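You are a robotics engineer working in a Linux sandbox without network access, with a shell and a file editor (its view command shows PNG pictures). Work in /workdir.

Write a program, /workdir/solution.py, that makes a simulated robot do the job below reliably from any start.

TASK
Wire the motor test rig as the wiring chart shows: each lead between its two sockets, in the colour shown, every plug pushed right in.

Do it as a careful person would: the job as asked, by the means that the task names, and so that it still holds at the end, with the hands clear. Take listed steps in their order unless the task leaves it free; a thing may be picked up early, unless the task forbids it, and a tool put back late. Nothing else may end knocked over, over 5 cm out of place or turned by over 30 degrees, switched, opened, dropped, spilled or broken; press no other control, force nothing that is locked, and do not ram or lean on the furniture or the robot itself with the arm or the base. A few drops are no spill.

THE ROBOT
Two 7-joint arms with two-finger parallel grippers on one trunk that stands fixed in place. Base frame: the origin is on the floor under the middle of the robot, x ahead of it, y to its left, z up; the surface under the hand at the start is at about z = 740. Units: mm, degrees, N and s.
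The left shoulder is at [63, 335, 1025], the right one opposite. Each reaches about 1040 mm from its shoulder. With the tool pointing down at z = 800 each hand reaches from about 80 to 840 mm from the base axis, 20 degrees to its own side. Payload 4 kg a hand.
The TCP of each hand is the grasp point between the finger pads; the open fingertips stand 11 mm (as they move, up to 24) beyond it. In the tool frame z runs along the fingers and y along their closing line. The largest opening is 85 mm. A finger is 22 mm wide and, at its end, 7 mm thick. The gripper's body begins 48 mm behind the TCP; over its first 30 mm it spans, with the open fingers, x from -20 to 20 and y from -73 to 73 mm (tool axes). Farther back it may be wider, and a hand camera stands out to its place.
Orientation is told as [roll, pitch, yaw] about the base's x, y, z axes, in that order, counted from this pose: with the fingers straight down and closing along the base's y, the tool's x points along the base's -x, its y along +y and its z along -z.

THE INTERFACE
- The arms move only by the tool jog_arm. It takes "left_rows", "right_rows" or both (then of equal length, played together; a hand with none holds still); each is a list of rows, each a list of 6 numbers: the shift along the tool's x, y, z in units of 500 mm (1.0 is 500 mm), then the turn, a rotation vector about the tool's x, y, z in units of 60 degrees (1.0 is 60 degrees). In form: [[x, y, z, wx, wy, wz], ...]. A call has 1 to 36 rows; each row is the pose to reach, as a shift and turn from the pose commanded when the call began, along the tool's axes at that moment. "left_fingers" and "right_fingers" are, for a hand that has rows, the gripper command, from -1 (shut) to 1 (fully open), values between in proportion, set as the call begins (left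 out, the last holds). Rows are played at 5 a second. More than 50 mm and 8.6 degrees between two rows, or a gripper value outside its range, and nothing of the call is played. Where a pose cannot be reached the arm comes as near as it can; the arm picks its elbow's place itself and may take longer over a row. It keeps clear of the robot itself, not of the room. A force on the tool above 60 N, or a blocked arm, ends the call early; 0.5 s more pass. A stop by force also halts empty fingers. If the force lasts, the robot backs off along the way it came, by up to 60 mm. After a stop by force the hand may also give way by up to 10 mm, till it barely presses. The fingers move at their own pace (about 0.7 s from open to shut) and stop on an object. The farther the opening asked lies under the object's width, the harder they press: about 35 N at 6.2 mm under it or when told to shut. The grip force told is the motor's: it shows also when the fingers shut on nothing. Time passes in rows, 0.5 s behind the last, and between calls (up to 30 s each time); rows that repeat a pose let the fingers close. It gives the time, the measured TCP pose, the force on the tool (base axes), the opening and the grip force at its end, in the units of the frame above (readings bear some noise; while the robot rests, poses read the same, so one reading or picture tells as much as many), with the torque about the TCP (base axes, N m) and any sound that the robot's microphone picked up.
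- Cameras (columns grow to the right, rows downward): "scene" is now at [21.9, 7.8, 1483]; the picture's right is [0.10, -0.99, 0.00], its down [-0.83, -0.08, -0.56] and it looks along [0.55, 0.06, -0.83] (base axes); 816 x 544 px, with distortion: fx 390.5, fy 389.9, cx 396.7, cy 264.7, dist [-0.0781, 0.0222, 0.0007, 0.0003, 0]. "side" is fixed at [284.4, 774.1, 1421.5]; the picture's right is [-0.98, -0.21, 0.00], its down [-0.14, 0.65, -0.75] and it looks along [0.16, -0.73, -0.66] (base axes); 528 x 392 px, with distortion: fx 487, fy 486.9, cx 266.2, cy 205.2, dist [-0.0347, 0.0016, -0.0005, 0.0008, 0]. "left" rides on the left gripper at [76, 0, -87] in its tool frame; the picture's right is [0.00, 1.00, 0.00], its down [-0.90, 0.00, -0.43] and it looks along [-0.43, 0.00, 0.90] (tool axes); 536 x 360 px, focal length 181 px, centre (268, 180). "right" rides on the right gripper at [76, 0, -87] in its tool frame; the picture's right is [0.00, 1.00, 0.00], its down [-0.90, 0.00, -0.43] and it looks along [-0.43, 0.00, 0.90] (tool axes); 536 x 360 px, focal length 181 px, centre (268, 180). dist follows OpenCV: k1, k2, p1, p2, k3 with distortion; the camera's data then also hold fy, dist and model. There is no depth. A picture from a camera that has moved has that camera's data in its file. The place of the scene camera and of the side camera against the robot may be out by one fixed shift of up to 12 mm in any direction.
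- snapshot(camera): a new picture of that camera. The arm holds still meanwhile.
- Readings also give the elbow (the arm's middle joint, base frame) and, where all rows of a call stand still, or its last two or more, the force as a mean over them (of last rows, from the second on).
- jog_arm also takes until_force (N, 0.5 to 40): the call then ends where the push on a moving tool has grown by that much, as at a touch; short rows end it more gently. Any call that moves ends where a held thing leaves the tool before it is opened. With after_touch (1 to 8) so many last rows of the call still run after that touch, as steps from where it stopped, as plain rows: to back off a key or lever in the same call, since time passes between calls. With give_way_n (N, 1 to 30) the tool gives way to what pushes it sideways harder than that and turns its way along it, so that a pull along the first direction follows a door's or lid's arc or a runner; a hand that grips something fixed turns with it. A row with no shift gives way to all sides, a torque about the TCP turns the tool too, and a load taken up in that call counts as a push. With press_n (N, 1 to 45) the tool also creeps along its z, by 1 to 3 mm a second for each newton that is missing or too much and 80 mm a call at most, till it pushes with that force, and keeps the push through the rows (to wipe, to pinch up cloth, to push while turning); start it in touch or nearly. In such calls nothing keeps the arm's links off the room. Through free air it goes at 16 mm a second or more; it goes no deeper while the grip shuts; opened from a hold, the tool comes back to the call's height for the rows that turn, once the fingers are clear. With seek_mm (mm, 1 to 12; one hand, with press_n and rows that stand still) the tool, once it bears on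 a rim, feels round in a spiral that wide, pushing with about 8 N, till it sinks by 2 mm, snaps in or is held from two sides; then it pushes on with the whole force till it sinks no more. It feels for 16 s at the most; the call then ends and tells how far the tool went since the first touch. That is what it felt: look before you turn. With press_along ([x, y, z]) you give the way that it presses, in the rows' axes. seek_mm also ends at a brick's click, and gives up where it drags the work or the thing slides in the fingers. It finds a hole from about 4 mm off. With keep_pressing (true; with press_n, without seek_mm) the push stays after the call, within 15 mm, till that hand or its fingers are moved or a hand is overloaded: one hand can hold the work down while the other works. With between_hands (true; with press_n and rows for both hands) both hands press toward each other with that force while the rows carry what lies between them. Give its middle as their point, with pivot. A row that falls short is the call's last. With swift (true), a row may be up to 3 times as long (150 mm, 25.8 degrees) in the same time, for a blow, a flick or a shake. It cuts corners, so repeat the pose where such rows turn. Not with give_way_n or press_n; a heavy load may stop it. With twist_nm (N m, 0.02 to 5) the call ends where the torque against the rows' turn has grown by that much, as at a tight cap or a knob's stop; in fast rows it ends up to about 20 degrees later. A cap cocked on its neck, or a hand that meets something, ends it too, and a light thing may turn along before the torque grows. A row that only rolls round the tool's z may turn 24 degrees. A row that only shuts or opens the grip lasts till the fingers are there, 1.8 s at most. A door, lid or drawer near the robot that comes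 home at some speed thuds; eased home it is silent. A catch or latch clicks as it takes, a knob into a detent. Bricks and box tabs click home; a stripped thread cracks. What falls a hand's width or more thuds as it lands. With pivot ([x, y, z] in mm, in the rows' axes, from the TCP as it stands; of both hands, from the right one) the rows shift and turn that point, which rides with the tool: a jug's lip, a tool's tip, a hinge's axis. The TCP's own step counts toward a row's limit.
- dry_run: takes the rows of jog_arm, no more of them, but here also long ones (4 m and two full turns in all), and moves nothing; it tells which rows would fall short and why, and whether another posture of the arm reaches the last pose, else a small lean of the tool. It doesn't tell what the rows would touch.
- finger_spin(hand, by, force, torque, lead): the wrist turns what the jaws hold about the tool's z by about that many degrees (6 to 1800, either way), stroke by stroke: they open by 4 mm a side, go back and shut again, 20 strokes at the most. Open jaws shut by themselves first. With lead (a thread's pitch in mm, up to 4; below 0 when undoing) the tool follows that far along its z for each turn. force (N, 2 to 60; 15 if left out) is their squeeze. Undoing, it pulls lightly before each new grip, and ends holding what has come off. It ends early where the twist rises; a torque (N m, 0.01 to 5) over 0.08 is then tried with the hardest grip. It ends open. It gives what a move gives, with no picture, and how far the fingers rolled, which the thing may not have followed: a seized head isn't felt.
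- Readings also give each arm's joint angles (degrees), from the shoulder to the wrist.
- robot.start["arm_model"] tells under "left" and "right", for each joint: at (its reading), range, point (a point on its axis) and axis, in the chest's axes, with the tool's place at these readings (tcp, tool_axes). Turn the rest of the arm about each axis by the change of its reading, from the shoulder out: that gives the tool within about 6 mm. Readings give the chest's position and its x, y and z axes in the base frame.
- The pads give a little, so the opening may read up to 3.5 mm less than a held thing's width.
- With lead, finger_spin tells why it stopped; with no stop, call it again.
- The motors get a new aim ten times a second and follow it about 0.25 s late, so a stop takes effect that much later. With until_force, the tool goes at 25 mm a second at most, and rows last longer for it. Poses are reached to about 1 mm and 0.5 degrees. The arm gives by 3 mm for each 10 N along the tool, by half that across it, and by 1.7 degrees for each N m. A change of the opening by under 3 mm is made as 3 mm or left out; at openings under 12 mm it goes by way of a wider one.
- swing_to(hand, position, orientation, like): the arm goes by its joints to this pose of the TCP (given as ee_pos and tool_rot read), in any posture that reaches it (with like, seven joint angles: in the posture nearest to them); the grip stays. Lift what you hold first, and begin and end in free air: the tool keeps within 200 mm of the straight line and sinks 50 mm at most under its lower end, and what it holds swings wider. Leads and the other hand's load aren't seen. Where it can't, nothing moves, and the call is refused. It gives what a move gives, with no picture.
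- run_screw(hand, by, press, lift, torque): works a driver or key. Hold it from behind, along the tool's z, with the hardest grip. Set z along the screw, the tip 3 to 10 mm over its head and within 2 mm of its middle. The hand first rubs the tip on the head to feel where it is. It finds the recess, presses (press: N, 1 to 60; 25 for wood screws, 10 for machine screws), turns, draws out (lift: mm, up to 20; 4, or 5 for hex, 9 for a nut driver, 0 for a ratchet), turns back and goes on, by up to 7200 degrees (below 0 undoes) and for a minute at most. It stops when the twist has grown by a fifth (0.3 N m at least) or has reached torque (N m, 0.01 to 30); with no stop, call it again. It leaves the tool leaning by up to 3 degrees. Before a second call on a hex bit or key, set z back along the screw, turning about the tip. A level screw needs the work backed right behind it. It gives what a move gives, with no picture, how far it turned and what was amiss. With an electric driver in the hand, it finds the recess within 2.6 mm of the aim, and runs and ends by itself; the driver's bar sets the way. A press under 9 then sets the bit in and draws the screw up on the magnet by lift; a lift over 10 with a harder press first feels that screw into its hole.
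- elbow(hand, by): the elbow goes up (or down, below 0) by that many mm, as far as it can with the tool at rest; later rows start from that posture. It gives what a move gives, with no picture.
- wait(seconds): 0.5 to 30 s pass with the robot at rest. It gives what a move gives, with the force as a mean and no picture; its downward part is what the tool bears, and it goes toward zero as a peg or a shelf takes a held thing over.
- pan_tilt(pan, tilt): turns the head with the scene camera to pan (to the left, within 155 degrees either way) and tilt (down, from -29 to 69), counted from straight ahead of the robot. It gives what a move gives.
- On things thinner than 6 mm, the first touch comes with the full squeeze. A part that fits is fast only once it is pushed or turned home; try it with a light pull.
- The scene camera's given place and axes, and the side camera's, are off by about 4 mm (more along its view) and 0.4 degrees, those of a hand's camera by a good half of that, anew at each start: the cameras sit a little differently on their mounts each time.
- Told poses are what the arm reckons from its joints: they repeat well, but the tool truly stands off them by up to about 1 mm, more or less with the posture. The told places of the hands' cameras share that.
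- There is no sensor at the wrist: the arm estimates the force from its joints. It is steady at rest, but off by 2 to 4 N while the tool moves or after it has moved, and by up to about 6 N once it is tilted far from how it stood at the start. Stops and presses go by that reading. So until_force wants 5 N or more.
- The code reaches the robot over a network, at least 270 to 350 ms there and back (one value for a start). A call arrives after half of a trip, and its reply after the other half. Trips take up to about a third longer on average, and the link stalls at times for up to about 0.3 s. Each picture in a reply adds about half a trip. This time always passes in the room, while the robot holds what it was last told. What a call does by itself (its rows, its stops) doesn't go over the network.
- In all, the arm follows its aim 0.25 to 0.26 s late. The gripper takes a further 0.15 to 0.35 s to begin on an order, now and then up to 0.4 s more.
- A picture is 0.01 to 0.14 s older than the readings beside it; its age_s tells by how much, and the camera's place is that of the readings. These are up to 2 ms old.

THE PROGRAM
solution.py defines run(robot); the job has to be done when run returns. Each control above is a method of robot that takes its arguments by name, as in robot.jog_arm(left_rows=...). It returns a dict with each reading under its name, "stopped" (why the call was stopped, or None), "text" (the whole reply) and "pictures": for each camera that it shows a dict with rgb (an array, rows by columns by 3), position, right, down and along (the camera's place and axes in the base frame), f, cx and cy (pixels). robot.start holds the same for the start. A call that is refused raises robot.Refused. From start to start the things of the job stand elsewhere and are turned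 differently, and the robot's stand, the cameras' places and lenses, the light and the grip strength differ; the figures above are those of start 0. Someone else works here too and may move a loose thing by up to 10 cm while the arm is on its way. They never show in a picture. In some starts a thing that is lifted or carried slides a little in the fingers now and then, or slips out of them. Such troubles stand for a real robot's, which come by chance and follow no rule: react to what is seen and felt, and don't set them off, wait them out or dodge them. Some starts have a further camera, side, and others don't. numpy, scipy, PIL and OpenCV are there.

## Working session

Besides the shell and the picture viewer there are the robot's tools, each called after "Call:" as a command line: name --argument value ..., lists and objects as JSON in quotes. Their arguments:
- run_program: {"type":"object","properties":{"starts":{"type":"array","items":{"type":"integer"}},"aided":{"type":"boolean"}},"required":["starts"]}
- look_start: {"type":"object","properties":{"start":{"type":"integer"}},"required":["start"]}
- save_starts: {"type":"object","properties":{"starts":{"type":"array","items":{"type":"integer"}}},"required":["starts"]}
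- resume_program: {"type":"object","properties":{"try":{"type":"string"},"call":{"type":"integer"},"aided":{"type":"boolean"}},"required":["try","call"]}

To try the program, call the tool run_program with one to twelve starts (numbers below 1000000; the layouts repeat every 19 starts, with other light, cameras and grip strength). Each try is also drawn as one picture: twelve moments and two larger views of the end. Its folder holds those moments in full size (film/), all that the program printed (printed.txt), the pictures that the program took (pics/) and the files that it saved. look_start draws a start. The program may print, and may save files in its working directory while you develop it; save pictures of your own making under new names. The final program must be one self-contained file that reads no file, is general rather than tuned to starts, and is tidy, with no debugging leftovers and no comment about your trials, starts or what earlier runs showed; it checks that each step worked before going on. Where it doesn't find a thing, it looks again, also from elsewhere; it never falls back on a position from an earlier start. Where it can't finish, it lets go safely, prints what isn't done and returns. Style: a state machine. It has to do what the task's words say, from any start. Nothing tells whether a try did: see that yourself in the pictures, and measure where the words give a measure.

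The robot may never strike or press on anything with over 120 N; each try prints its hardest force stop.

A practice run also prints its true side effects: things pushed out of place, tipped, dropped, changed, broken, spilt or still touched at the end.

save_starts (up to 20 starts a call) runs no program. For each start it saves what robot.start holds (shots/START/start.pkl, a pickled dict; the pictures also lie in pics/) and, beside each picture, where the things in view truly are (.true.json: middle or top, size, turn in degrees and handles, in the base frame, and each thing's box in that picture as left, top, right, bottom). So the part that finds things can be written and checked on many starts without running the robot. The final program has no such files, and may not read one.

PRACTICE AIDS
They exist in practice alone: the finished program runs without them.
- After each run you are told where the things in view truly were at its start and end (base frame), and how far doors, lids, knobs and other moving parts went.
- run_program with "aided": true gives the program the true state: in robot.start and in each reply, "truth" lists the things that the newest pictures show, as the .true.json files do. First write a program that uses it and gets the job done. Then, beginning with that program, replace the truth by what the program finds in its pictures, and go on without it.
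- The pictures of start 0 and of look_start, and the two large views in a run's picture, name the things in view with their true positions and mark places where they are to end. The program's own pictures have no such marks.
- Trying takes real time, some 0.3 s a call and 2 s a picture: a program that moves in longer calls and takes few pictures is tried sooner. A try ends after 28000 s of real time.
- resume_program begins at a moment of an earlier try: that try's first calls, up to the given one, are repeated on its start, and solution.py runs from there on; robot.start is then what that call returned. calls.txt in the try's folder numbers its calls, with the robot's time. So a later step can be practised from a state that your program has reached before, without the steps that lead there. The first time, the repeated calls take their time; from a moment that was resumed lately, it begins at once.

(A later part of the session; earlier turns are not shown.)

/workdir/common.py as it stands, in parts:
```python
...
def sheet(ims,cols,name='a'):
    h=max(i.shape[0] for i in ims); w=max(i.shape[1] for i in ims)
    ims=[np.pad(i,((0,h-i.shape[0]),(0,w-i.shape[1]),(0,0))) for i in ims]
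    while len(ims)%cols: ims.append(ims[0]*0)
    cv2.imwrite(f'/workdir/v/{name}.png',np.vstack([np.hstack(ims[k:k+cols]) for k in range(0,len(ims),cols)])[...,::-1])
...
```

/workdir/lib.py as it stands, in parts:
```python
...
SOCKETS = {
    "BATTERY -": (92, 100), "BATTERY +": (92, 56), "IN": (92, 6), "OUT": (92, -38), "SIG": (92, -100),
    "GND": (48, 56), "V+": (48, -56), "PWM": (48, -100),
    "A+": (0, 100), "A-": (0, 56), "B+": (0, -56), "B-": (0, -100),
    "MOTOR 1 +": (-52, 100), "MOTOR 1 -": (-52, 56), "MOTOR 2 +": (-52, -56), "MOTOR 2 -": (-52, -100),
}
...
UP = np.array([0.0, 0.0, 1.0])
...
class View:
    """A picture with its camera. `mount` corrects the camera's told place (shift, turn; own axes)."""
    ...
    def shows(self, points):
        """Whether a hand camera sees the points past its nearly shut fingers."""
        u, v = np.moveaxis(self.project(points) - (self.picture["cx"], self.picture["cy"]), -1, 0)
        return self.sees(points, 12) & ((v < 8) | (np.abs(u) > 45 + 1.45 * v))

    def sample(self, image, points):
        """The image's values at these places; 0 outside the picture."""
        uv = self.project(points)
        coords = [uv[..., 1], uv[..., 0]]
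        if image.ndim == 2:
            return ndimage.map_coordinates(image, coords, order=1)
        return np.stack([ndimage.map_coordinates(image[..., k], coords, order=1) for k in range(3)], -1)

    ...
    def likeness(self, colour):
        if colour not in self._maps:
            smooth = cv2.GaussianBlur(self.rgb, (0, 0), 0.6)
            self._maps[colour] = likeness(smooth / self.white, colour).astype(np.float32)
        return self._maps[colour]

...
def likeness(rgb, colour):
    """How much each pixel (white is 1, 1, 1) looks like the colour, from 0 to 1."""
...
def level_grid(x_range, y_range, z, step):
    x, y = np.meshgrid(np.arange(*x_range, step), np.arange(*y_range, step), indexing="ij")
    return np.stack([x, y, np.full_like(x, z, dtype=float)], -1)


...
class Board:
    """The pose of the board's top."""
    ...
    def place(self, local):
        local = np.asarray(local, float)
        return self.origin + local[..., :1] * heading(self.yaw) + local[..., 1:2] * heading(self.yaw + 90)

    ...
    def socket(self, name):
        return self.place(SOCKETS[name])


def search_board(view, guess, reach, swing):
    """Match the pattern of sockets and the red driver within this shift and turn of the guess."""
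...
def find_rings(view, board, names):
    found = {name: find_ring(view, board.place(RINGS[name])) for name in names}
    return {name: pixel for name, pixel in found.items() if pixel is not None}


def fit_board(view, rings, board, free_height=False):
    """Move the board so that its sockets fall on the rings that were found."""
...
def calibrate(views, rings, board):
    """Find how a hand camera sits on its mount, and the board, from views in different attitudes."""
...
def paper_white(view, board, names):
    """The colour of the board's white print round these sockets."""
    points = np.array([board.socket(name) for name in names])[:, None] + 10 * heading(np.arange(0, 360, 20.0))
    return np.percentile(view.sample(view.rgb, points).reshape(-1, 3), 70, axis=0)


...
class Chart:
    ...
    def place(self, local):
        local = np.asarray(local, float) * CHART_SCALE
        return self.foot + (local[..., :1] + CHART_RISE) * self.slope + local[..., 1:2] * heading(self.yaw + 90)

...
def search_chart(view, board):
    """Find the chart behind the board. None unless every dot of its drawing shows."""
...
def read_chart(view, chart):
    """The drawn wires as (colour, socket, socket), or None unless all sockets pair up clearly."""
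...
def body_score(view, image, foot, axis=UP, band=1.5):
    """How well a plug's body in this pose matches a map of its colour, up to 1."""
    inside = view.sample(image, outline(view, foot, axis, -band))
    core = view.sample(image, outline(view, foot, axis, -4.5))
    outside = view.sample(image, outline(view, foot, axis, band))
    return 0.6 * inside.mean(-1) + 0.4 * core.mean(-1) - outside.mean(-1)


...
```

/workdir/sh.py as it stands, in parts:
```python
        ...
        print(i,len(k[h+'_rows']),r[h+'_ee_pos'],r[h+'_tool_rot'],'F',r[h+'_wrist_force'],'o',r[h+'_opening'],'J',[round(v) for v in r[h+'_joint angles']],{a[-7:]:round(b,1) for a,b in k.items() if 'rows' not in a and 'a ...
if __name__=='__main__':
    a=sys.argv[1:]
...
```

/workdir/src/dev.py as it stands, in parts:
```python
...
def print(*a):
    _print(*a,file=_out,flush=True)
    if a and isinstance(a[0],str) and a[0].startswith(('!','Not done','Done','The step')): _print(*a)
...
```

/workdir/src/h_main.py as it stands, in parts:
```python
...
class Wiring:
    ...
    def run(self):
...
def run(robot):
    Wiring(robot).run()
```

Call:
run_program --starts '[100,101,102,103,104,105,106,107,108,110,115,116]'

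```text
start 100: the program ran to its end; ended at 574 s after 286 calls; force stops 0; side effects: none; picture: runs/019_start100/film.png
truly, at the start (base frame, mm): yellow lead middle [396.0, 383.0, 748.0]; yellow plug middle [376.0, 280.0, 766.0], turned 90.0 degrees; yellow plug middle [416.0, 280.0, 766.0], turned 90.0 degrees; blue lead middle [476.0, 382.0, 748.0]; blue plug middle [456.0, 280.0, 766.0], turned 90.0 degrees; blue plug middle [496.0, 280.0, 766.0], turned 90.0 degrees; black lead middle [556.0, 383.0, 748.0]; black plug middle [536.0, 280.0, 766.0], turned 90.0 degrees; black plug middle [576.0, 280.0, 766.0], turned 90.0 degrees; red lead middle [636.0, 383.0, 748.0]; red plug middle [616.0, 280.0, 766.0], turned 90.0 degrees; red plug middle [656.0, 280.0, 766.0], turned 90.0 degrees; yellow lead middle [396.0, -173.0, 748.0]; yellow plug middle [376.0, -70.0, 766.0], turned -90.0 degrees; yellow plug middle [416.0, -70.0, 766.0], turned -90.0 degrees; blue lead middle [476.0, -173.0, 748.0]
truly, at the end (base frame, mm): yellow lead middle [383.0, 292.0, 758.0]; yellow plug middle [397.0, 197.0, 783.0], turned 121.0 degrees; yellow plug middle [449.0, 202.0, 782.0], turned 119.0 degrees; blue lead middle [388.0, 253.0, 773.0]; blue plug middle [402.0, 153.0, 783.0], turned 120.0 degrees; blue plug middle [453.0, 158.0, 783.0], turned 118.0 degrees; black lead middle [463.0, 274.0, 765.0]; black plug middle [501.0, 164.0, 783.0], turned 121.0 degrees; black plug middle [540.0, 212.0, 783.0], turned 120.0 degrees; red lead middle [531.0, 239.0, 782.0]; red plug middle [545.0, 168.0, 782.0], turned 120.0 degrees; red plug middle [550.0, 118.0, 783.0], turned 123.0 degrees; yellow lead middle [422.0, -74.0, 766.0]; yellow plug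 middle [418.0, -2.0, 783.0], turned -121.0 degrees; yellow plug middle [465.0, 47.0, 783.0], turned -113.0 degrees; blue lead middle [392.0, -68.0, 766.0]
Done: every lead is wired.

start 101: the program ran to its end; ended at 542 s after 285 calls; force stops 0; side effects: none; picture: runs/019_start101/film.png
truly, at the start (base frame, mm): yellow lead middle [496.0, 283.0, 748.0]; yellow plug middle [476.0, 180.0, 766.0], turned 90.0 degrees; yellow plug middle [516.0, 180.0, 766.0], turned 90.0 degrees; blue lead middle [576.0, 283.0, 748.0]; blue plug middle [556.0, 180.0, 766.0], turned 90.0 degrees; blue plug middle [596.0, 180.0, 766.0], turned 90.0 degrees; black lead middle [656.0, 283.0, 748.0]; black plug middle [636.0, 180.0, 766.0], turned 90.0 degrees; black plug middle [676.0, 180.0, 766.0], turned 90.0 degrees; red lead middle [736.0, 283.0, 748.0]; red plug middle [716.0, 180.0, 766.0], turned 90.0 degrees; red plug middle [756.0, 180.0, 766.0], turned 90.0 degrees; yellow lead middle [496.0, -272.0, 748.0]; yellow plug middle [476.0, -170.0, 766.0], turned -90.0 degrees; yellow plug middle [516.0, -170.0, 766.0], turned -90.0 degrees; blue lead middle [576.0, -273.0, 748.0]
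truly, at the end (base frame, mm): yellow lead middle [485.0, 190.0, 760.0]; yellow plug middle [510.0, 102.0, 783.0], turned 119.0 degrees; yellow plug middle [562.0, 105.0, 783.0], turned 123.0 degrees; blue lead middle [494.0, 153.0, 767.0]; blue plug middle [512.0, 58.0, 783.0], turned 115.0 degrees; blue plug middle [564.0, 61.0, 783.0], turned 117.0 degrees; black lead middle [576.0, 172.0, 767.0]; black plug middle [612.0, 63.0, 783.0], turned 118.0 degrees; black plug middle [654.0, 109.0, 782.0], turned 117.0 degrees; red lead middle [643.0, 137.0, 782.0]; red plug middle [656.0, 65.0, 783.0], turned 118.0 degrees; red plug middle [659.0, 15.0, 783.0], turned 116.0 degrees; yellow lead middle [522.0, -170.0, 766.0]; yellow plug middle [520.0, -98.0, 783.0], turned -120.0 degrees; yellow plug middle [570.0, -51.0, 783.0], turned -115.0 degrees; blue lead middle [489.0, -162.0, 766.0]
Done: every lead is wired.

start 102: the program ran to its end; ended at 556 s after 287 calls; force stops 0; side effects: none; picture: runs/019_start102/film.png
truly, at the start (base frame, mm): yellow lead middle [496.0, 333.0, 748.0]; yellow plug middle [476.0, 230.0, 766.0], turned 90.0 degrees; yellow plug middle [516.0, 230.0, 766.0], turned 90.0 degrees; blue lead middle [576.0, 332.0, 748.0]; blue plug middle [556.0, 230.0, 766.0], turned 90.0 degrees; blue plug middle [596.0, 230.0, 766.0], turned 90.0 degrees; black lead middle [656.0, 333.0, 748.0]; black plug middle [636.0, 230.0, 766.0], turned 90.0 degrees; black plug middle [676.0, 230.0, 766.0], turned 90.0 degrees; red lead middle [736.0, 333.0, 748.0]; red plug middle [716.0, 230.0, 766.0], turned 90.0 degrees; red plug middle [756.0, 230.0, 766.0], turned 90.0 degrees; yellow lead middle [496.0, -223.0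, 748.0]; yellow plug middle [476.0, -120.0, 766.0], turned -90.0 degrees; yellow plug middle [516.0, -120.0, 766.0], turned -90.0 degrees; blue lead middle [576.0, -223.0, 748.0]
truly, at the end (base frame, mm): yellow lead middle [518.0, 249.0, 761.0]; yellow plug middle [548.0, 169.0, 783.0], turned 138.0 degrees; yellow plug middle [600.0, 164.0, 783.0], turned 141.0 degrees; blue lead middle [537.0, 222.0, 778.0]; blue plug middle [544.0, 125.0, 783.0], turned 111.0 degrees; blue plug middle [596.0, 120.0, 783.0], turned 108.0 degrees; black lead middle [616.0, 225.0, 768.0]; black plug middle [643.0, 115.0, 783.0], turned 110.0 degrees; black plug middle [691.0, 155.0, 782.0], turned 110.0 degrees; red lead middle [675.0, 185.0, 783.0]; red plug middle [687.0, 111.0, 783.0], turned 109.0 degrees; red plug middle [682.0, 61.0, 783.0], turned 109.0 degrees; yellow lead middle [510.0, -98.0, 765.0]; yellow plug middle [529.0, -30.0, 782.0], turned -122.0 degrees; yellow plug middle [585.0, 8.0, 783.0], turned -120.0 degrees; blue lead middle [499.0, -97.0, 766.0]
Done: every lead is wired.

start 103: the program ran to its end; ended at 537 s after 286 calls; force stops 0; side effects: none; picture: runs/019_start103/film.png
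truly, at the start (base frame, mm): yellow lead middle [396.0, 383.0, 748.0]; yellow plug middle [376.0, 280.0, 766.0], turned 90.0 degrees; yellow plug middle [416.0, 280.0, 766.0], turned 90.0 degrees; blue lead middle [476.0, 382.0, 748.0]; blue plug middle [456.0, 280.0, 766.0], turned 90.0 degrees; blue plug middle [496.0, 280.0, 766.0], turned 90.0 degrees; black lead middle [556.0, 383.0, 748.0]; black plug middle [536.0, 280.0, 766.0], turned 90.0 degrees; black plug middle [576.0, 280.0, 766.0], turned 90.0 degrees; red lead middle [636.0, 383.0, 748.0]; red plug middle [616.0, 280.0, 766.0], turned 90.0 degrees; red plug middle [656.0, 280.0, 766.0], turned 90.0 degrees; yellow lead middle [396.0, -173.0, 748.0]; yellow plug middle [376.0, -70.0, 766.0], turned -90.0 degrees; yellow plug middle [416.0, -70.0, 766.0], turned -90.0 degrees; blue lead middle [476.0, -173.0, 748.0]
truly, at the end (base frame, mm): yellow lead middle [414.0, 302.0, 760.0]; yellow plug middle [450.0, 224.0, 783.0], turned 141.0 degrees; yellow plug middle [502.0, 223.0, 783.0], turned 144.0 degrees; blue lead middle [433.0, 275.0, 775.0]; blue plug middle [449.0, 180.0, 783.0], turned 115.0 degrees; blue plug middle [501.0, 179.0, 783.0], turned 115.0 degrees; black lead middle [517.0, 287.0, 764.0]; black plug middle [549.0, 178.0, 783.0], turned 113.0 degrees; black plug middle [594.0, 222.0, 783.0], turned 114.0 degrees; red lead middle [578.0, 250.0, 782.0]; red plug middle [593.0, 178.0, 783.0], turned 114.0 degrees; red plug middle [592.0, 128.0, 783.0], turned 112.0 degrees; yellow lead middle [418.0, -37.0, 768.0]; yellow plug middle [447.0, 24.0, 783.0], turned -126.0 degrees; yellow plug middle [499.0, 67.0, 782.0], turned -121.0 degrees; blue lead middle [412.0, -38.0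, 768.0]
Done: every lead is wired.

start 104: the program ran to its end; ended at 536 s after 284 calls; force stops 0; side effects: none; picture: runs/019_start104/film.png
truly, at the start (base frame, mm): yellow lead middle [396.0, 333.0, 748.0]; yellow plug middle [376.0, 230.0, 766.0], turned 90.0 degrees; yellow plug middle [416.0, 230.0, 766.0], turned 90.0 degrees; blue lead middle [476.0, 332.0, 748.0]; blue plug middle [456.0, 230.0, 766.0], turned 90.0 degrees; blue plug middle [496.0, 230.0, 766.0], turned 90.0 degrees; black lead middle [556.0, 333.0, 748.0]; black plug middle [536.0, 230.0, 766.0], turned 90.0 degrees; black plug middle [576.0, 230.0, 766.0], turned 90.0 degrees; red lead middle [636.0, 333.0, 748.0]; red plug middle [616.0, 230.0, 766.0], turned 90.0 degrees; red plug middle [656.0, 230.0, 766.0], turned 90.0 degrees; yellow lead middle [396.0, -223.0, 748.0]; yellow plug middle [376.0, -120.0, 766.0], turned -90.0 degrees; yellow plug middle [416.0, -120.0, 766.0], turned -90.0 degrees; blue lead middle [476.0, -223.0, 748.0]
truly, at the end (base frame, mm): yellow lead middle [428.0, 228.0, 765.0]; yellow plug middle [455.0, 143.0, 782.0], turned 136.0 degrees; yellow plug middle [507.0, 143.0, 783.0], turned 136.0 degrees; blue lead middle [436.0, 193.0, 770.0]; blue plug middle [455.0, 99.0, 783.0], turned 115.0 degrees; blue plug middle [507.0, 98.0, 783.0], turned 115.0 degrees; black lead middle [519.0, 207.0, 769.0]; black plug middle [555.0, 98.0, 783.0], turned 115.0 degrees; black plug middle [599.0, 142.0, 783.0], turned 115.0 degrees; red lead middle [579.0, 170.0, 783.0]; red plug middle [599.0, 98.0, 783.0], turned 116.0 degrees; red plug middle [599.0, 48.0, 783.0], turned 116.0 degrees; yellow lead middle [437.0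, -123.0, 769.0]; yellow plug middle [455.0, -57.0, 783.0], turned -140.0 degrees; yellow plug middle [507.0, -13.0, 783.0], turned -135.0 degrees; blue lead middle [437.0, -129.0, 764.0]
Done: every lead is wired.

start 105: the program ran to its end; ended at 540 s after 289 calls; force stops 0; side effects: none; picture: runs/019_start105/film.png
truly, at the start (base frame, mm): yellow lead middle [496.0, 283.0, 748.0]; yellow plug middle [476.0, 180.0, 766.0], turned 90.0 degrees; yellow plug middle [516.0, 180.0, 766.0], turned 90.0 degrees; blue lead middle [576.0, 283.0, 748.0]; blue plug middle [556.0, 180.0, 766.0], turned 90.0 degrees; blue plug middle [596.0, 180.0, 766.0], turned 90.0 degrees; black lead middle [656.0, 283.0, 748.0]; black plug middle [636.0, 180.0, 766.0], turned 90.0 degrees; black plug middle [676.0, 180.0, 766.0], turned 90.0 degrees; red lead middle [736.0, 283.0, 748.0]; red plug middle [716.0, 180.0, 766.0], turned 90.0 degrees; red plug middle [756.0, 180.0, 766.0], turned 90.0 degrees; yellow lead middle [496.0, -272.0, 748.0]; yellow plug middle [476.0, -170.0, 766.0], turned -90.0 degrees; yellow plug middle [516.0, -170.0, 766.0], turned -90.0 degrees; blue lead middle [576.0, -273.0, 748.0]
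truly, at the end (base frame, mm): yellow lead middle [538.0, 168.0, 795.0]; yellow plug middle [578.0, 103.0, 783.0], turned 144.0 degrees; yellow plug middle [630.0, 100.0, 783.0], turned 147.0 degrees; blue lead middle [563.0, 154.0, 778.0]; blue plug middle [575.0, 59.0, 783.0], turned 101.0 degrees; blue plug middle [627.0, 56.0, 783.0], turned 108.0 degrees; black lead middle [639.0, 159.0, 769.0]; black plug middle [675.0, 53.0, 783.0], turned 112.0 degrees; black plug middle [722.0, 95.0, 783.0], turned 120.0 degrees; red lead middle [696.0, 123.0, 782.0]; red plug middle [719.0, 51.0, 783.0], turned 113.0 degrees; red plug middle [716.0, 1.0, 783.0], turned 112.0 degrees; yellow lead middle [538.0, -157.0, 769.0]; yellow plug middle [566.0, -97.0, 783.0], turned -141.0 degrees; yellow plug middle [621.0, -56.0, 783.0], turned -132.0 degrees; blue lead middle [526.0, -155.0, 767.0]
Done: every lead is wired.

start 106: the program ran to its end; ended at 639 s after 307 calls; force stops 0; side effects: none; picture: runs/019_start106/film.png
truly, at the start (base frame, mm): yellow lead middle [496.0, 283.0, 748.0]; yellow plug middle [476.0, 180.0, 766.0], turned 90.0 degrees; yellow plug middle [516.0, 180.0, 766.0], turned 90.0 degrees; blue lead middle [576.0, 283.0, 748.0]; blue plug middle [556.0, 180.0, 766.0], turned 90.0 degrees; blue plug middle [596.0, 180.0, 766.0], turned 90.0 degrees; black lead middle [656.0, 283.0, 748.0]; black plug middle [636.0, 180.0, 766.0], turned 90.0 degrees; black plug middle [676.0, 180.0, 766.0], turned 90.0 degrees; red lead middle [736.0, 283.0, 748.0]; red plug middle [716.0, 180.0, 766.0], turned 90.0 degrees; red plug middle [756.0, 180.0, 766.0], turned 90.0 degrees; yellow lead middle [496.0, -272.0,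 748.0]; yellow plug middle [476.0, -170.0, 766.0], turned -90.0 degrees; yellow plug middle [516.0, -170.0, 766.0], turned -90.0 degrees; blue lead middle [576.0, -273.0, 748.0]
truly, at the end (base frame, mm): yellow lead middle [511.0, 199.0, 761.0]; yellow plug middle [527.0, 110.0, 783.0], turned 124.0 degrees; yellow plug middle [579.0, 104.0, 783.0], turned 131.0 degrees; blue lead middle [520.0, 164.0, 775.0]; blue plug middle [522.0, 66.0, 783.0], turned 109.0 degrees; blue plug middle [574.0, 61.0, 783.0], turned 111.0 degrees; black lead middle [596.0, 166.0, 769.0]; black plug middle [622.0, 56.0, 783.0], turned 110.0 degrees; black plug middle [670.0, 95.0, 783.0], turned 110.0 degrees; red lead middle [657.0, 125.0, 782.0]; red plug middle [666.0, 52.0, 782.0], turned 110.0 degrees; red plug middle [661.0, 2.0, 783.0], turned 110.0 degrees; yellow lead middle [500.0, -162.0, 764.0]; yellow plug middle [507.0, -89.0, 782.0], turned -115.0 degrees; yellow plug middle [563.0, -51.0, 783.0], turned -119.0 degrees; blue lead middle [484.0, -160.0, 764.0]
Done: every lead is wired.

start 107: the program ran to its end; ended at 544 s after 285 calls; force stops 0; side effects: none; picture: runs/019_start107/film.png
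truly, at the start (base frame, mm): yellow lead middle [446.0, 283.0, 748.0]; yellow plug middle [426.0, 180.0, 766.0], turned 90.0 degrees; yellow plug middle [466.0, 180.0, 766.0], turned 90.0 degrees; blue lead middle [526.0, 283.0, 748.0]; blue plug middle [506.0, 180.0, 766.0], turned 90.0 degrees; blue plug middle [546.0, 180.0, 766.0], turned 90.0 degrees; black lead middle [606.0, 283.0, 748.0]; black plug middle [586.0, 180.0, 766.0], turned 90.0 degrees; black plug middle [626.0, 180.0, 766.0], turned 90.0 degrees; red lead middle [686.0, 283.0, 748.0]; red plug middle [666.0, 180.0, 766.0], turned 90.0 degrees; red plug middle [706.0, 180.0, 766.0], turned 90.0 degrees; yellow lead middle [446.0, -272.0, 748.0]; yellow plug middle [426.0, -170.0, 766.0], turned -90.0 degrees; yellow plug middle [466.0, -170.0, 766.0], turned -90.0 degrees; blue lead middle [526.0, -273.0, 748.0]
truly, at the end (base frame, mm): yellow lead middle [462.0, 196.0, 761.0]; yellow plug middle [485.0, 107.0, 783.0], turned 129.0 degrees; yellow plug middle [537.0, 107.0, 783.0], turned 132.0 degrees; blue lead middle [473.0, 161.0, 774.0]; blue plug middle [484.0, 63.0, 783.0], turned 114.0 degrees; blue plug middle [536.0, 63.0, 783.0], turned 116.0 degrees; black lead middle [548.0, 170.0, 768.0]; black plug middle [584.0, 63.0, 783.0], turned 115.0 degrees; black plug middle [629.0, 107.0, 783.0], turned 117.0 degrees; red lead middle [614.0, 135.0, 782.0]; red plug middle [628.0, 63.0, 783.0], turned 115.0 degrees; red plug middle [628.0, 12.0, 783.0], turned 114.0 degrees; yellow lead middle [488.0, -167.0, 764.0]; yellow plug middle [484.0, -93.0, 783.0], turned -114.0 degrees; yellow plug middle [536.0, -49.0, 783.0], turned -122.0 degrees; blue lead middle [477.0, -169.0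, 765.0]
Done: every lead is wired.

start 108: the program ran to its end; ended at 599 s after 285 calls; force stops 0; side effects: none; picture: runs/019_start108/film.png
truly, at the start (base frame, mm): yellow lead middle [446.0, 183.0, 748.0]; yellow plug middle [426.0, 80.0, 766.0], turned 90.0 degrees; yellow plug middle [466.0, 80.0, 766.0], turned 90.0 degrees; blue lead middle [526.0, 183.0, 748.0]; blue plug middle [506.0, 80.0, 766.0], turned 90.0 degrees; blue plug middle [546.0, 80.0, 766.0], turned 90.0 degrees; black lead middle [606.0, 183.0, 748.0]; black plug middle [586.0, 80.0, 766.0], turned 90.0 degrees; black plug middle [626.0, 80.0, 766.0], turned 90.0 degrees; red lead middle [686.0, 183.0, 748.0]; red plug middle [666.0, 80.0, 766.0], turned 90.0 degrees; red plug middle [706.0, 80.0, 766.0], turned 90.0 degrees; yellow lead middle [446.0, -372.0, 748.0]; yellow plug middle [426.0, -270.0, 766.0], turned -90.0 degrees; yellow plug middle [466.0, -270.0, 766.0], turned -90.0 degrees; blue lead middle [526.0, -373.0, 748.0]
truly, at the end (base frame, mm): yellow lead middle [456.0, 76.0, 764.0]; yellow plug middle [496.0, -1.0, 783.0], turned 131.0 degrees; yellow plug middle [548.0, -2.0, 783.0], turned 139.0 degrees; blue lead middle [466.0, 42.0, 769.0]; blue plug middle [495.0, -45.0, 783.0], turned 118.0 degrees; blue plug middle [547.0, -46.0, 783.0], turned 115.0 degrees; black lead middle [565.0, 65.0, 768.0]; black plug middle [595.0, -46.0, 783.0], turned 115.0 degrees; black plug middle [640.0, -3.0, 783.0], turned 112.0 degrees; red lead middle [624.0, 26.0, 783.0]; red plug middle [639.0, -47.0, 783.0], turned 115.0 degrees; red plug middle [639.0, -97.0, 783.0], turned 115.0 degrees; yellow lead middle [489.0, -274.0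, 769.0]; yellow plug middle [493.0, -201.0, 783.0], turned -126.0 degrees; yellow plug middle [546.0, -157.0, 783.0], turned -114.0 degrees; blue lead middle [480.0, -274.0, 763.0]
Done: every lead is wired.

start 110: the program ran to its end; ended at 853 s after 411 calls; force stops 0; side effects: none; picture: runs/019_start110/film.png
truly, at the start (base frame, mm): yellow lead middle [446.0, 233.0, 748.0]; yellow plug middle [426.0, 130.0, 766.0], turned 90.0 degrees; yellow plug middle [466.0, 130.0, 766.0], turned 90.0 degrees; blue lead middle [526.0, 233.0, 748.0]; blue plug middle [506.0, 130.0, 766.0], turned 90.0 degrees; blue plug middle [546.0, 130.0, 766.0], turned 90.0 degrees; black lead middle [606.0, 233.0, 748.0]; black plug middle [586.0, 130.0, 766.0], turned 90.0 degrees; black plug middle [626.0, 130.0, 766.0], turned 90.0 degrees; red lead middle [642.0, 193.0, 755.0]; red plug middle [660.0, 106.0, 746.0], turned -120.0 degrees; red plug middle [706.0, 130.0, 766.0], turned 90.0 degrees; yellow lead middle [446.0, -322.0, 748.0]; yellow plug middle [426.0, -220.0, 766.0], turned -90.0 degrees; yellow plug middle [466.0, -220.0, 766.0], turned -90.0 degrees; blue lead middle [526.0, -323.0, 748.0]
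truly, at the end (base frame, mm): yellow lead middle [460.0, 118.0, 784.0]; yellow plug middle [469.0, 41.0, 782.0], turned 117.0 degrees; yellow plug middle [521.0, 41.0, 783.0], turned 126.0 degrees; blue lead middle [466.0, 95.0, 791.0]; blue plug middle [469.0, -3.0, 783.0], turned 115.0 degrees; blue plug middle [521.0, -3.0, 783.0], turned 116.0 degrees; black lead middle [536.0, 108.0, 769.0]; black plug middle [569.0, -2.0, 783.0], turned 117.0 degrees; black plug middle [613.0, 42.0, 782.0], turned 118.0 degrees; red lead middle [655.0, 41.0, 779.0]; red plug middle [613.0, -2.0, 783.0], turned 111.0 degrees; red plug middle [614.0, -52.0, 783.0], turned 111.0 degrees; yellow lead middle [471.0, -231.0, 764.0]; yellow plug middle [470.0, -159.0, 782.0], turned -125.0 degrees; yellow plug middle [522.0, -115.0, 783.0], turned -118.0 degrees; blue lead middle [439.0, -223.0, 764.0]
Done: every lead is wired.

start 115: the program ran to its end; ended at 673 s after 352 calls; force stops 0; side effects: none; picture: runs/019_start115/film.png
truly, at the start (base frame, mm): yellow lead middle [546.0, 183.0, 748.0]; yellow plug middle [526.0, 80.0, 766.0], turned 90.0 degrees; yellow plug middle [566.0, 80.0, 766.0], turned 90.0 degrees; blue lead middle [626.0, 183.0, 748.0]; blue plug middle [606.0, 80.0, 766.0], turned 90.0 degrees; blue plug middle [646.0, 80.0, 766.0], turned 90.0 degrees; black lead middle [706.0, 183.0, 748.0]; black plug middle [686.0, 80.0, 766.0], turned 90.0 degrees; black plug middle [726.0, 80.0, 766.0], turned 90.0 degrees; red lead middle [786.0, 183.0, 748.0]; red plug middle [766.0, 80.0, 766.0], turned 90.0 degrees; red plug middle [806.0, 80.0, 766.0], turned 90.0 degrees; yellow lead middle [546.0, -372.0, 748.0];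 yellow plug middle [526.0, -270.0, 766.0], turned -90.0 degrees; yellow plug middle [566.0, -270.0, 766.0], turned -90.0 degrees; blue lead middle [626.0, -373.0, 748.0]
truly, at the end (base frame, mm): yellow lead middle [559.0, 94.0, 761.0]; yellow plug middle [584.0, 7.0, 783.0], turned 129.0 degrees; yellow plug middle [636.0, 7.0, 783.0], turned 137.0 degrees; blue lead middle [572.0, 61.0, 775.0]; blue plug middle [584.0, -37.0, 783.0], turned 114.0 degrees; blue plug middle [636.0, -37.0, 783.0], turned 116.0 degrees; black lead middle [648.0, 71.0, 768.0]; black plug middle [684.0, -37.0, 783.0], turned 115.0 degrees; black plug middle [728.0, 7.0, 782.0], turned 117.0 degrees; red lead middle [716.0, 34.0, 783.0]; red plug middle [728.0, -37.0, 783.0], turned 110.0 degrees; red plug middle [728.0, -87.0, 783.0], turned 124.0 degrees; yellow lead middle [582.0, -265.0, 764.0]; yellow plug middle [584.0, -193.0, 783.0], turned -126.0 degrees; yellow plug middle [636.0, -149.0, 783.0], turned -119.0 degrees; blue lead middle [572.0, -267.0, 765.0]
Done: every lead is wired.

start 116: the program ran to its end; ended at 551 s after 284 calls; force stops 0; side effects: none; picture: runs/019_start116/film.png
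truly, at the start (base frame, mm): yellow lead middle [496.0, 183.0, 748.0]; yellow plug middle [476.0, 80.0, 766.0], turned 90.0 degrees; yellow plug middle [516.0, 80.0, 766.0], turned 90.0 degrees; blue lead middle [576.0, 183.0, 748.0]; blue plug middle [556.0, 80.0, 766.0], turned 90.0 degrees; blue plug middle [596.0, 80.0, 766.0], turned 90.0 degrees; black lead middle [656.0, 183.0, 748.0]; black plug middle [636.0, 80.0, 766.0], turned 90.0 degrees; black plug middle [676.0, 80.0, 766.0], turned 90.0 degrees; red lead middle [736.0, 183.0, 748.0]; red plug middle [716.0, 80.0, 766.0], turned 90.0 degrees; red plug middle [756.0, 80.0, 766.0], turned 90.0 degrees; yellow lead middle [496.0, -372.0, 748.0]; yellow plug middle [476.0, -270.0, 766.0], turned -90.0 degrees; yellow plug middle [516.0, -270.0, 766.0], turned -90.0 degrees; blue lead middle [576.0, -373.0, 748.0]
truly, at the end (base frame, mm): yellow lead middle [513.0, 93.0, 761.0]; yellow plug middle [520.0, -2.0, 783.0], turned 117.0 degrees; yellow plug middle [572.0, -3.0, 782.0], turned 124.0 degrees; blue lead middle [516.0, 53.0, 768.0]; blue plug middle [519.0, -46.0, 783.0], turned 113.0 degrees; blue plug middle [571.0, -47.0, 783.0], turned 115.0 degrees; black lead middle [584.0, 59.0, 769.0]; black plug middle [619.0, -48.0, 783.0], turned 113.0 degrees; black plug middle [664.0, -6.0, 783.0], turned 113.0 degrees; red lead middle [650.0, 22.0, 782.0]; red plug middle [663.0, -50.0, 782.0], turned 115.0 degrees; red plug middle [662.0, -100.0, 783.0], turned 118.0 degrees; yellow lead middle [518.0, -276.0, 765.0]; yellow plug middle [515.0, -202.0, 783.0], turned -120.0 degrees; yellow plug middle [569.0, -159.0, 783.0], turned -116.0 degrees; blue lead middle [482.0, -265.0, 765.0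]
Done: every lead is wired.
```

View /workdir/runs/019_start110/film.png

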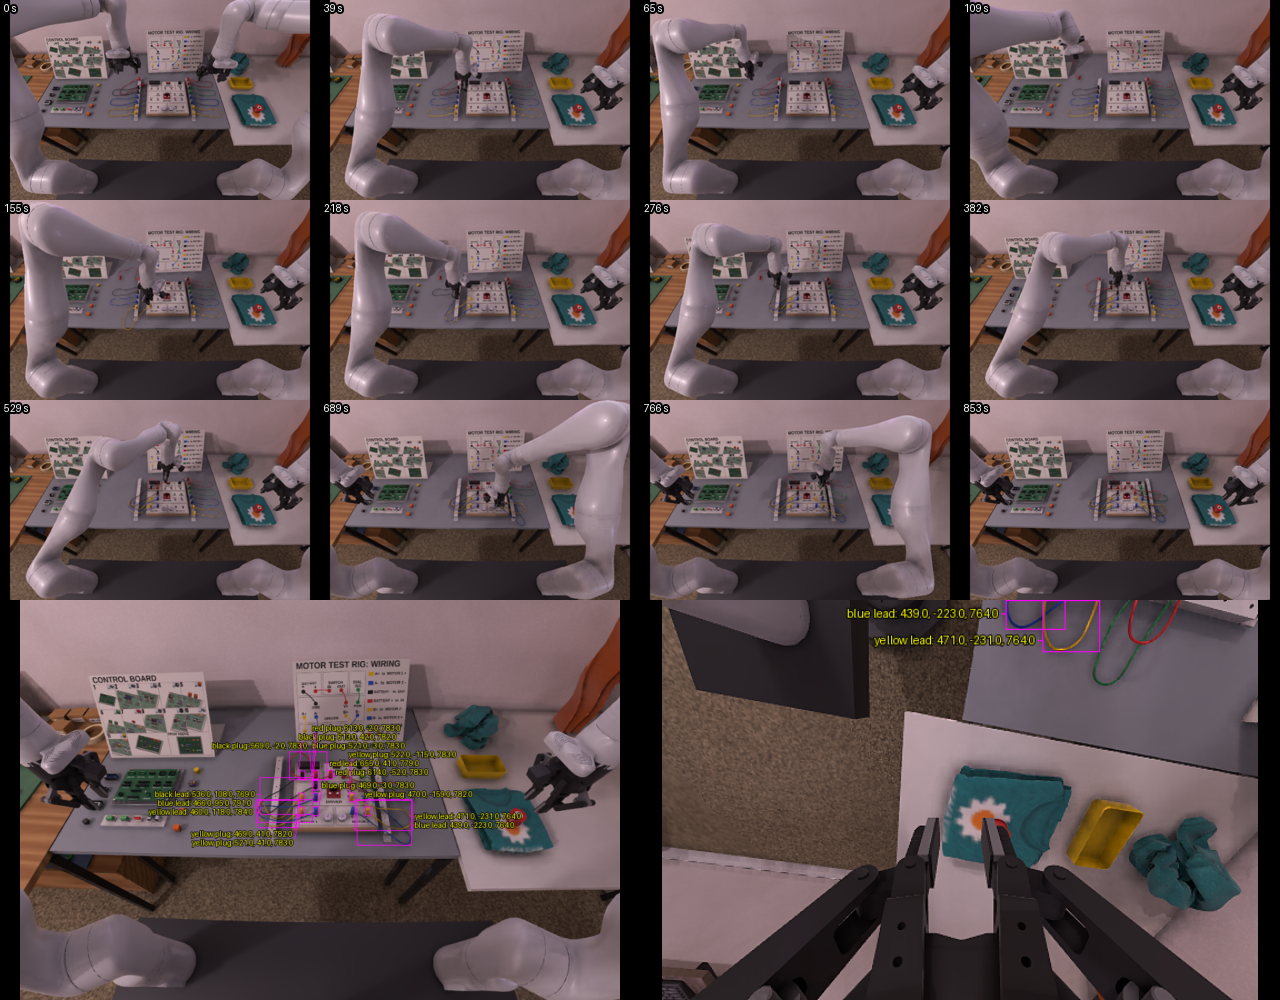

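```bash
cd /workdir && cp solution.py solution_v019.py && cp -r src src_v019 && python -c "
from PIL import Image
print(Image.open('runs/019_start110/film.png').size, Image.open('runs/019_start110/film/11_853s.png').size if __import__('os').path.exists('runs/019_start110/film/11_853s.png') else None)"; ls runs/019_start110 runs/019_start110/film; ls runs/019_start110/pics | tail -4
```

```text
(1280, 1000) (640, 400)
runs/019_start110:
calls.txt
film
film.png
pics
printed.txt
solution.py

runs/019_start110/film:
00_0s.png
01_39s.png
02_65s.png
03_109s.png
04_155s.png
05_218s.png
06_276s.png
07_382s.png
08_529s.png
09_689s.png
10_766s.png
11_853s.png
458_right.json
458_right.png
460_right.json
460_right.png
```

```bash
cd /workdir && cat runs/019_start110/pics/460_right.json | head -c 500; echo; cat > verify.py <<'E'
import sys,glob,json,cv2,numpy as np
from lib import *
from common import sheet
def load(f):
    p=json.load(open(f[:-4]+'.json')); p['rgb']=cv2.imread(f)[...,::-1].copy(); return p
def check(run):
    fs=sorted(f for f in glob.glob(f'runs/{run}/pics/*.png') if not f.split('/')[-1].startswith('000'))
    for f in [f for f in fs if 'scene' in f]:
        scene=View(load(f)); board,_=search_board(scene,Board(575,0,774,0),330,30)
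        chart=search_chart(scene,board); wires=chart and read_chart(scene,chart)
        if wires: break
    card=scene.sample(scene.rgb,chart.place(level_grid((125,-85,),(125,-125),0,-1.25)[...,:2]))
    colour={n:w[0] for w in wires for n in w[1:]}
    out={}; top=np.zeros((168,200,3)); 
    for hand,side in (('left',1),('right',-1)):
        hs=[f for f in fs if hand in f]
        views=[View(load(f)) for f in hs[:4]]; rings=[]; b=board
        free=[n for n in SOCKETS if side==1 or SOCKETS[n][1]<0]
        for v in views:
            g,_=search_board(v,b,*((12,1.5) if any(rings) else (110,9))); found=find_rings(v,g,free)
            if len(found)>=3: b=fit_board(v,found,g,True)
            rings.append(find_rings(v,b,free))
        mount,b=calibrate(views,rings,b); white=paper_white(views[0],b,rings[0])
        if side==1:
            first=[f for f in fs if 'right' in f][0]
            blocks=[[f for f in hs if f<first][-4:],hs[-4:]]
        last=[View(load(f),mount,white) for f in hs[-4:]]
        for n in SOCKETS:
            if SOCKETS[n][1]*side>0:
                foot=b.socket(n); vs=[v for v in last if v.shows(foot) and v.shows(foot+32*UP)]
                g=np.stack(np.meshgrid(np.arange(-2,2.1,.5),np.arange(-2,2.1,.5),np.arange(-4,10.1,.5),indexing='ij'),-1).reshape(-1,3)
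                sc=np.mean([body_score(v,v.likeness(colour[n]),foot+g,band=1.0) for v in vs],0)
                w=np.clip(sc-sc.max()+0.02,0,None); out[n]=((w@g/w.sum())[2],sc.max())
        grid=b.place(level_grid((125,-85),(125,-125),0,-1.25)[...,:2])+30*UP
        dist=np.array([np.linalg.norm((grid-v.position)[...,:2],axis=-1)+1e3*~v.shows(grid) for v in last])
        ims=np.array([v.sample(v.rgb,grid)/white*215 for v in last])
        im=np.take_along_axis(ims,dist.argmin(0)[None,...,None],0)[0]
        half=slice(0,104) if side==1 else slice(104,200); top[:,half]=im[:,half]
    h=np.array([v[0] for v in out.values()]); s=np.array([v[1] for v in out.values()])
    print(run,'rise mm',h.round(1).tolist(),'min score %.2f'%s.min(),flush=True)
    card=card*230/np.percentile(card,90)
    im=np.clip(np.hstack([card,top]),0,255).astype(np.uint8).copy(); cv2.putText(im,run[9:],(85,160),0,.5,(255,0,255),2)
    return im
if __name__=='__main__':
    sheet([check(d[5:]) for d in sorted(glob.glob('runs/'+sys.argv[1]+'*'))],3)
E
time python verify.py 019
```

```text
{"position": [613.6, -43.9, 930.9], "right": [1.0, 0.0007, -0.0017], "down": [0.0014, -0.9054, 0.4245], "along": [-0.0013, -0.4246, -0.9054], "f": 181.2, "cx": 268.0, "cy": 180.0, "age_s": 0.114}
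019_start100 rise mm [-1.4, 1.7, -1.0, -1.5, -0.7, -0.1, -2.0, -0.2, -0.5, -0.7, -1.0, -0.4, -1.2, 0.1, -0.4, -1.1] min score 0.55
019_start101 rise mm [-1.4, 0.3, -0.1, -0.7, -1.5, -0.2, -2.2, -0.4, -0.0, -0.2, -0.7, 0.1, -1.2, -0.0, -0.2, -1.3] min score 0.58
019_start102 rise mm [-0.6, 0.4, 3.0, -1.5, -1.5, -0.7, -0.8, -0.4, -0.8, -0.7, -1.0, -0.8, -1.3, -0.5, -1.0, -1.7] min score 0.56
019_start103 rise mm [-1.8, 0.1, 2.1, -1.5, -1.4, -0.3, -1.2, -0.2, -0.0, -0.6, -0.9, -0.6, -1.2, -0.1, -0.5, -0.9] min score 0.59
019_start104 rise mm [-0.7, 0.8, 0.2, -1.8, -1.4, -0.6, -1.6, -0.6, -0.2, -1.0, -0.6, -0.7, -1.1, -0.1, -0.5, -1.1] min score 0.60
019_start105 rise mm [-1.2, 0.5, -1.0, -1.1, -1.3, -0.3, -1.0, -0.5, -0.2, -0.3, -0.5, -0.4, -0.3, -0.3, -0.6, -0.5] min score 0.57
019_start106 rise mm [-1.5, -0.2, 1.5, -1.2, -1.7, -0.1, -1.7, -0.5, -0.5, -1.0, -1.1, -0.7, -1.2, 0.1, -0.6, -1.2] min score 0.57
019_start107 rise mm [-2.2, 0.3, 0.7, -1.1, -1.1, -0.1, -1.3, -0.5, -0.4, -0.8, -1.2, -0.6, -0.9, -0.5, -0.5, -0.9] min score 0.60
019_start108 rise mm [-1.0, 0.5, -0.3, -0.6, -0.7, -0.3, -1.4, -0.5, 0.1, -0.2, -0.5, -0.2, -0.7, -0.2, -0.7, -0.8] min score 0.50
019_start110 rise mm [-2.0, 0.5, -1.4, -1.3, -1.2, -0.4, -1.5, -0.6, 0.0, -0.2, -0.4, 0.3, -0.9, 0.2, -0.2, -0.5] min score 0.58
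019_start115 rise mm [1.0, -0.7, -3.5, -1.4, -0.7, -0.3, -1.7, 0.2, 0.0, -0.2, -0.2, -0.6, -0.7, -0.2, -0.5, -0.7] min score 0.57
019_start116 rise mm [-1.3, 0.8, -0.7, -1.2, -2.1, -0.4, -1.9, -0.5, -0.1, -0.4, -0.8, -0.3, -1.2, -0.1, -0.8, -1.3] min score 0.55
real	1m26.772s
user	1m26.060s
sys	0m0.261s
```

View /workdir/v/a.png

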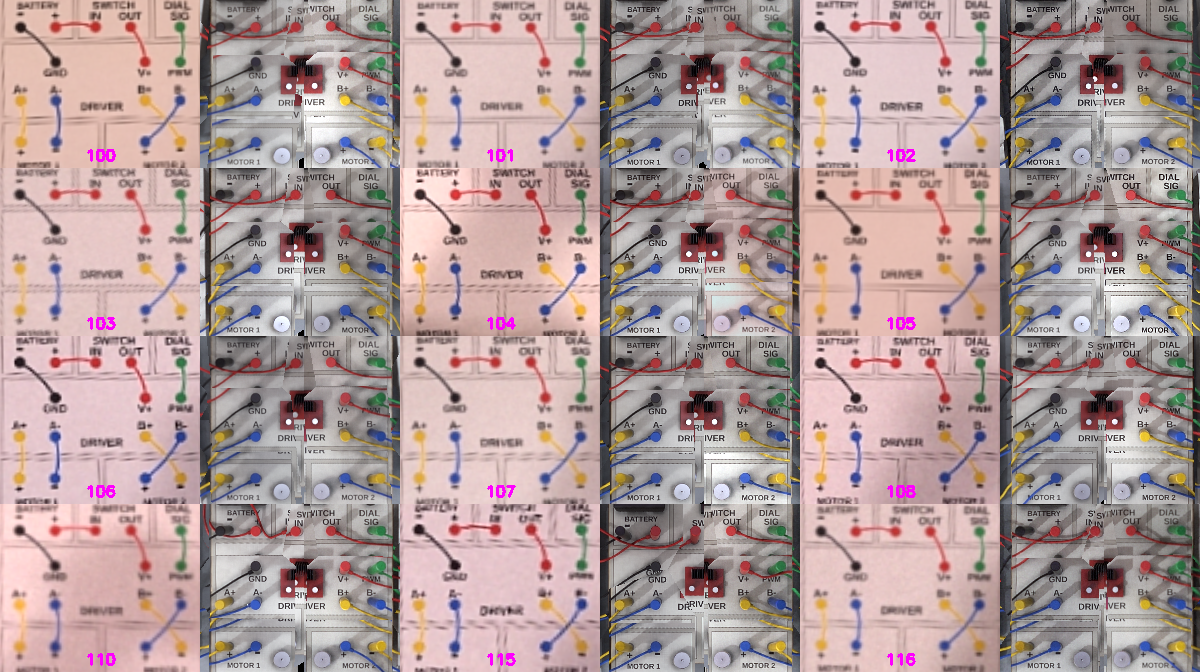

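```bash
cd /workdir && sed -n '/    def insert/,/    def look_for_loose/p;/    def pick_loose/,/    def lay_down/p;/    def inspect/,$p' solution.py; grep -n -i "start\|trial\|run \|debug\|seen\b" solution.py | grep "#\|\"\"\"" 
```

```text
    def insert(self):
        """Set the pin in its socket and push the plug home, giving way sideways so that it doesn't jam."""
        hand, end = self.hand, self.end
        if not self.feel_for_hole(4):
            if not hand.holding:
                return self.lost
            self.attempts += 1
            self.depth = hand.position[2] - self.target[2]
            hand.rise(CARRY_HEIGHT)
            return self.aim if self.attempts < 4 else self.stand
        snapped = hand.heard("snap")
        hand.press(20, rows=8, give_way_n=1)
        snapped |= hand.heard("snap")
        if snapped:
            hand.misses.append(hand.bias + hand.axes.T @ self.miss())
            self.set_done(end, True)
        hand.grip(GRIP_OPENING)
        hand.rise(50)
        return self.choose if snapped else self.seat

    def set_done(self, end, done):
        end.done = done
        if done:
            self.unseen.add(end)

    def press_top(self, end):
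        """Push on the top of a plug in its socket with the shut fingertips. True if it is there, and home."""
        hand = self.hand
        top = self.board.socket(end.socket) + BODY_LENGTH * UP
        yaw, _, pitch = self.attitudes(top, top, 0)
        axes = tool_axes(yaw, pitch)
        place = top - finger_reach(0) * axes[:, 2]
        hand.travel(place + 22 * UP, axes, top[2] + 45, opening=0)
        hand.move(place - 8 * UP, step=2, until_force=6)
        touched = hand.position[2] > place[2] - 5
        if touched:
            hand.press(22, rows=8, give_way_n=1)
        home = touched and (hand.heard("snap") or abs(hand.position[2] - place[2]) < 2.5)
        hand.rise(45)
        return home

    def seat(self):
        self.set_done(self.end, self.press_top(self.end))
        return self.choose

    # ---- states: a plug that lies about

    def lost(self):
        """The plug has left the fingers. It may have dropped back into its slot."""
        self.hand.grip(max(GRIP_OPENING, self.hand.opening))
        self.end.standing, self.end.tries = True, self.end.tries + 1
        return self.find

    def look_for_loose(self, spots):
    def pick_loose(self):
        """Grip the lying plug: on the slant if there is room, so that it can be stood up, else as it fits."""
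        hand, end, plug = self.hand, self.end, self.loose
        kind, place, axes, opening = self.best_loose_grip()
        if end.can_be_hauled() and (self.crowding(place, axes, opening) > 40 or end.setbacks >= 2):
            return self.haul
        self.lay_spot = self.clear_spot()
        width = BODY_LENGTH + PIN_LENGTH if kind == "endwise" else 2 * PLUG_RADIUS
        above = np.r_[place[:2], self.board.origin[2] + 70]
        if hand.travel(above, axes, above[2], opening=opening):
            hand.move((place + 18 * UP, axes), step=15, until_force=10)
            touched = not hand.move((place - UP, axes), step=3, until_force=6)
            if 2 < hand.position[2] - place[2] < 18:
                hand.press(8, rows=6, give_way_n=2)
            if hand.position[2] < place[2] + 3.5:
                lift = finger_reach(width) - finger_reach(opening) + 0.8 * touched
                hand.move(np.r_[hand.position[:2], max(hand.position[2], place[2] - 1) + lift])
                hand.grip(0)
        if hand.holding and width - 3.5 < hand.opening < width + 4:
            lean = np.degrees(np.arccos(-hand.axes[:, 2] @ plug.axis))
            self.hold = Hold(hand.axes.T @ (plug.foot - hand.position) * (1, 0, 1), -lean)
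            swing = turn(UP, wrap(hand.side * LAY_WAY - plug.yaw))
            self.lay_pose = self.lay_spot + swing @ (hand.position - plug.middle), swing @ hand.axes
            free = hand.rise(30, step=3, until_force=8)
            if free and hand.move(np.r_[hand.position[:2], self.board.origin[2] + 95], step=15) and hand.holding:
                end.laid, end.setbacks = True, 0
                return self.stand if kind == "slanted" and self.next_end() in (end, None) else self.lay_down
        end.note_failure(place, axes)
        hand.grip(opening)
        hand.move(np.r_[hand.position[:2], max(hand.position[2], above[2])], step=20)
        return self.choose

    def haul(self):
        """Fetch a plug out of a tight or unknown place by its lead.

        Its partner is lifted until the plug hangs free, so that it can be let down outside the rack, and put back.
        """
        hand, end, partner = self.hand, self.end, self.end.partner
        spot = self.clear_spot()
        source = (end.slot + self.board.socket(end.socket)) / 2 if end.lies_at is None else end.lies_at
        put_back = self.carry if partner.done else self.stand
        end.hauls, self.end = end.hauls + 1, partner
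        foot, _ = self.sight_upright()
        if foot is None or not self.grip_upright(foot, foot, 0):
            return self.choose
        self.unseen.discard(partner)
        hand.rise(24, step=3)
        hand.popped = False
        low, high = self.board.table + CORD_LENGTH * np.array([0.55, 1.35])
        axes = tool_axes(bearing(source - hand.shoulder) + hand.side * 40, HAUL_PITCH)
        hand.move(hand.position + 70 * UP, (np.r_[source[:2], low], axes), step=20)
        if hand.holding:
            hand.move(np.r_[source[:2], high], step=10, until_force=8)
        if hand.holding and not hand.reply["stopped"]:
            hand.move(np.r_[spot[:2], high], np.r_[spot[:2], self.board.table + 0.85 * CORD_LENGTH], step=8)
            end.lies_at, end.laid, end.setbacks = spot, True, 0
        if hand.holding:
            hand.move(self.over(foot, 75), step=15)
        return put_back if hand.holding else self.lost

    def lay_down(self):
    def inspect(self):
        """See that one hand's plugs are in their sockets. Push on those that don't show, or that were shaken."""
        hands = [end.hand for end in self.unseen]
        hand = self.take_turn(self.hand if self.hand in hands else hands[0])
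        views = [self.look_down(self.on_own_side(spot)) for spot in INSPECTION_SPOTS]
        self.track_board(views[1], search=bool(self.shaken))
        for end in self.ends:
            if end.hand is hand and end in self.unseen:
                if end in self.shaken or not self.stands_in_socket(end, views):
                    end.done = self.press_top(end)
                self.unseen.discard(end)
                self.shaken.discard(end)
        return self.choose

    def let_go(self):
        """After a step that broke off: set down what is held, rise, and go on unless it happens too often."""
        hand = self.hand
        if hand is not None:
            if hand.holding:
                hand.move(np.r_[hand.position[:2], self.board.table], step=6, until_force=6)
                hand.grip(max(GRIP_OPENING, hand.opening + 14))
            hand.rise(80)
            hand.park()
        if self.mishaps >= MAX_MISHAPS:
            return self.finish
        return self.study_chart if hand is None else self.choose

    def finish(self):
        if self.hand is not None:
            self.hand.park()


def run(robot):
    Wiring(robot).run()
889:        self.unseen, self.shaken = set(), set()     # plugs in their sockets, yet to be looked at or pushed again
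```

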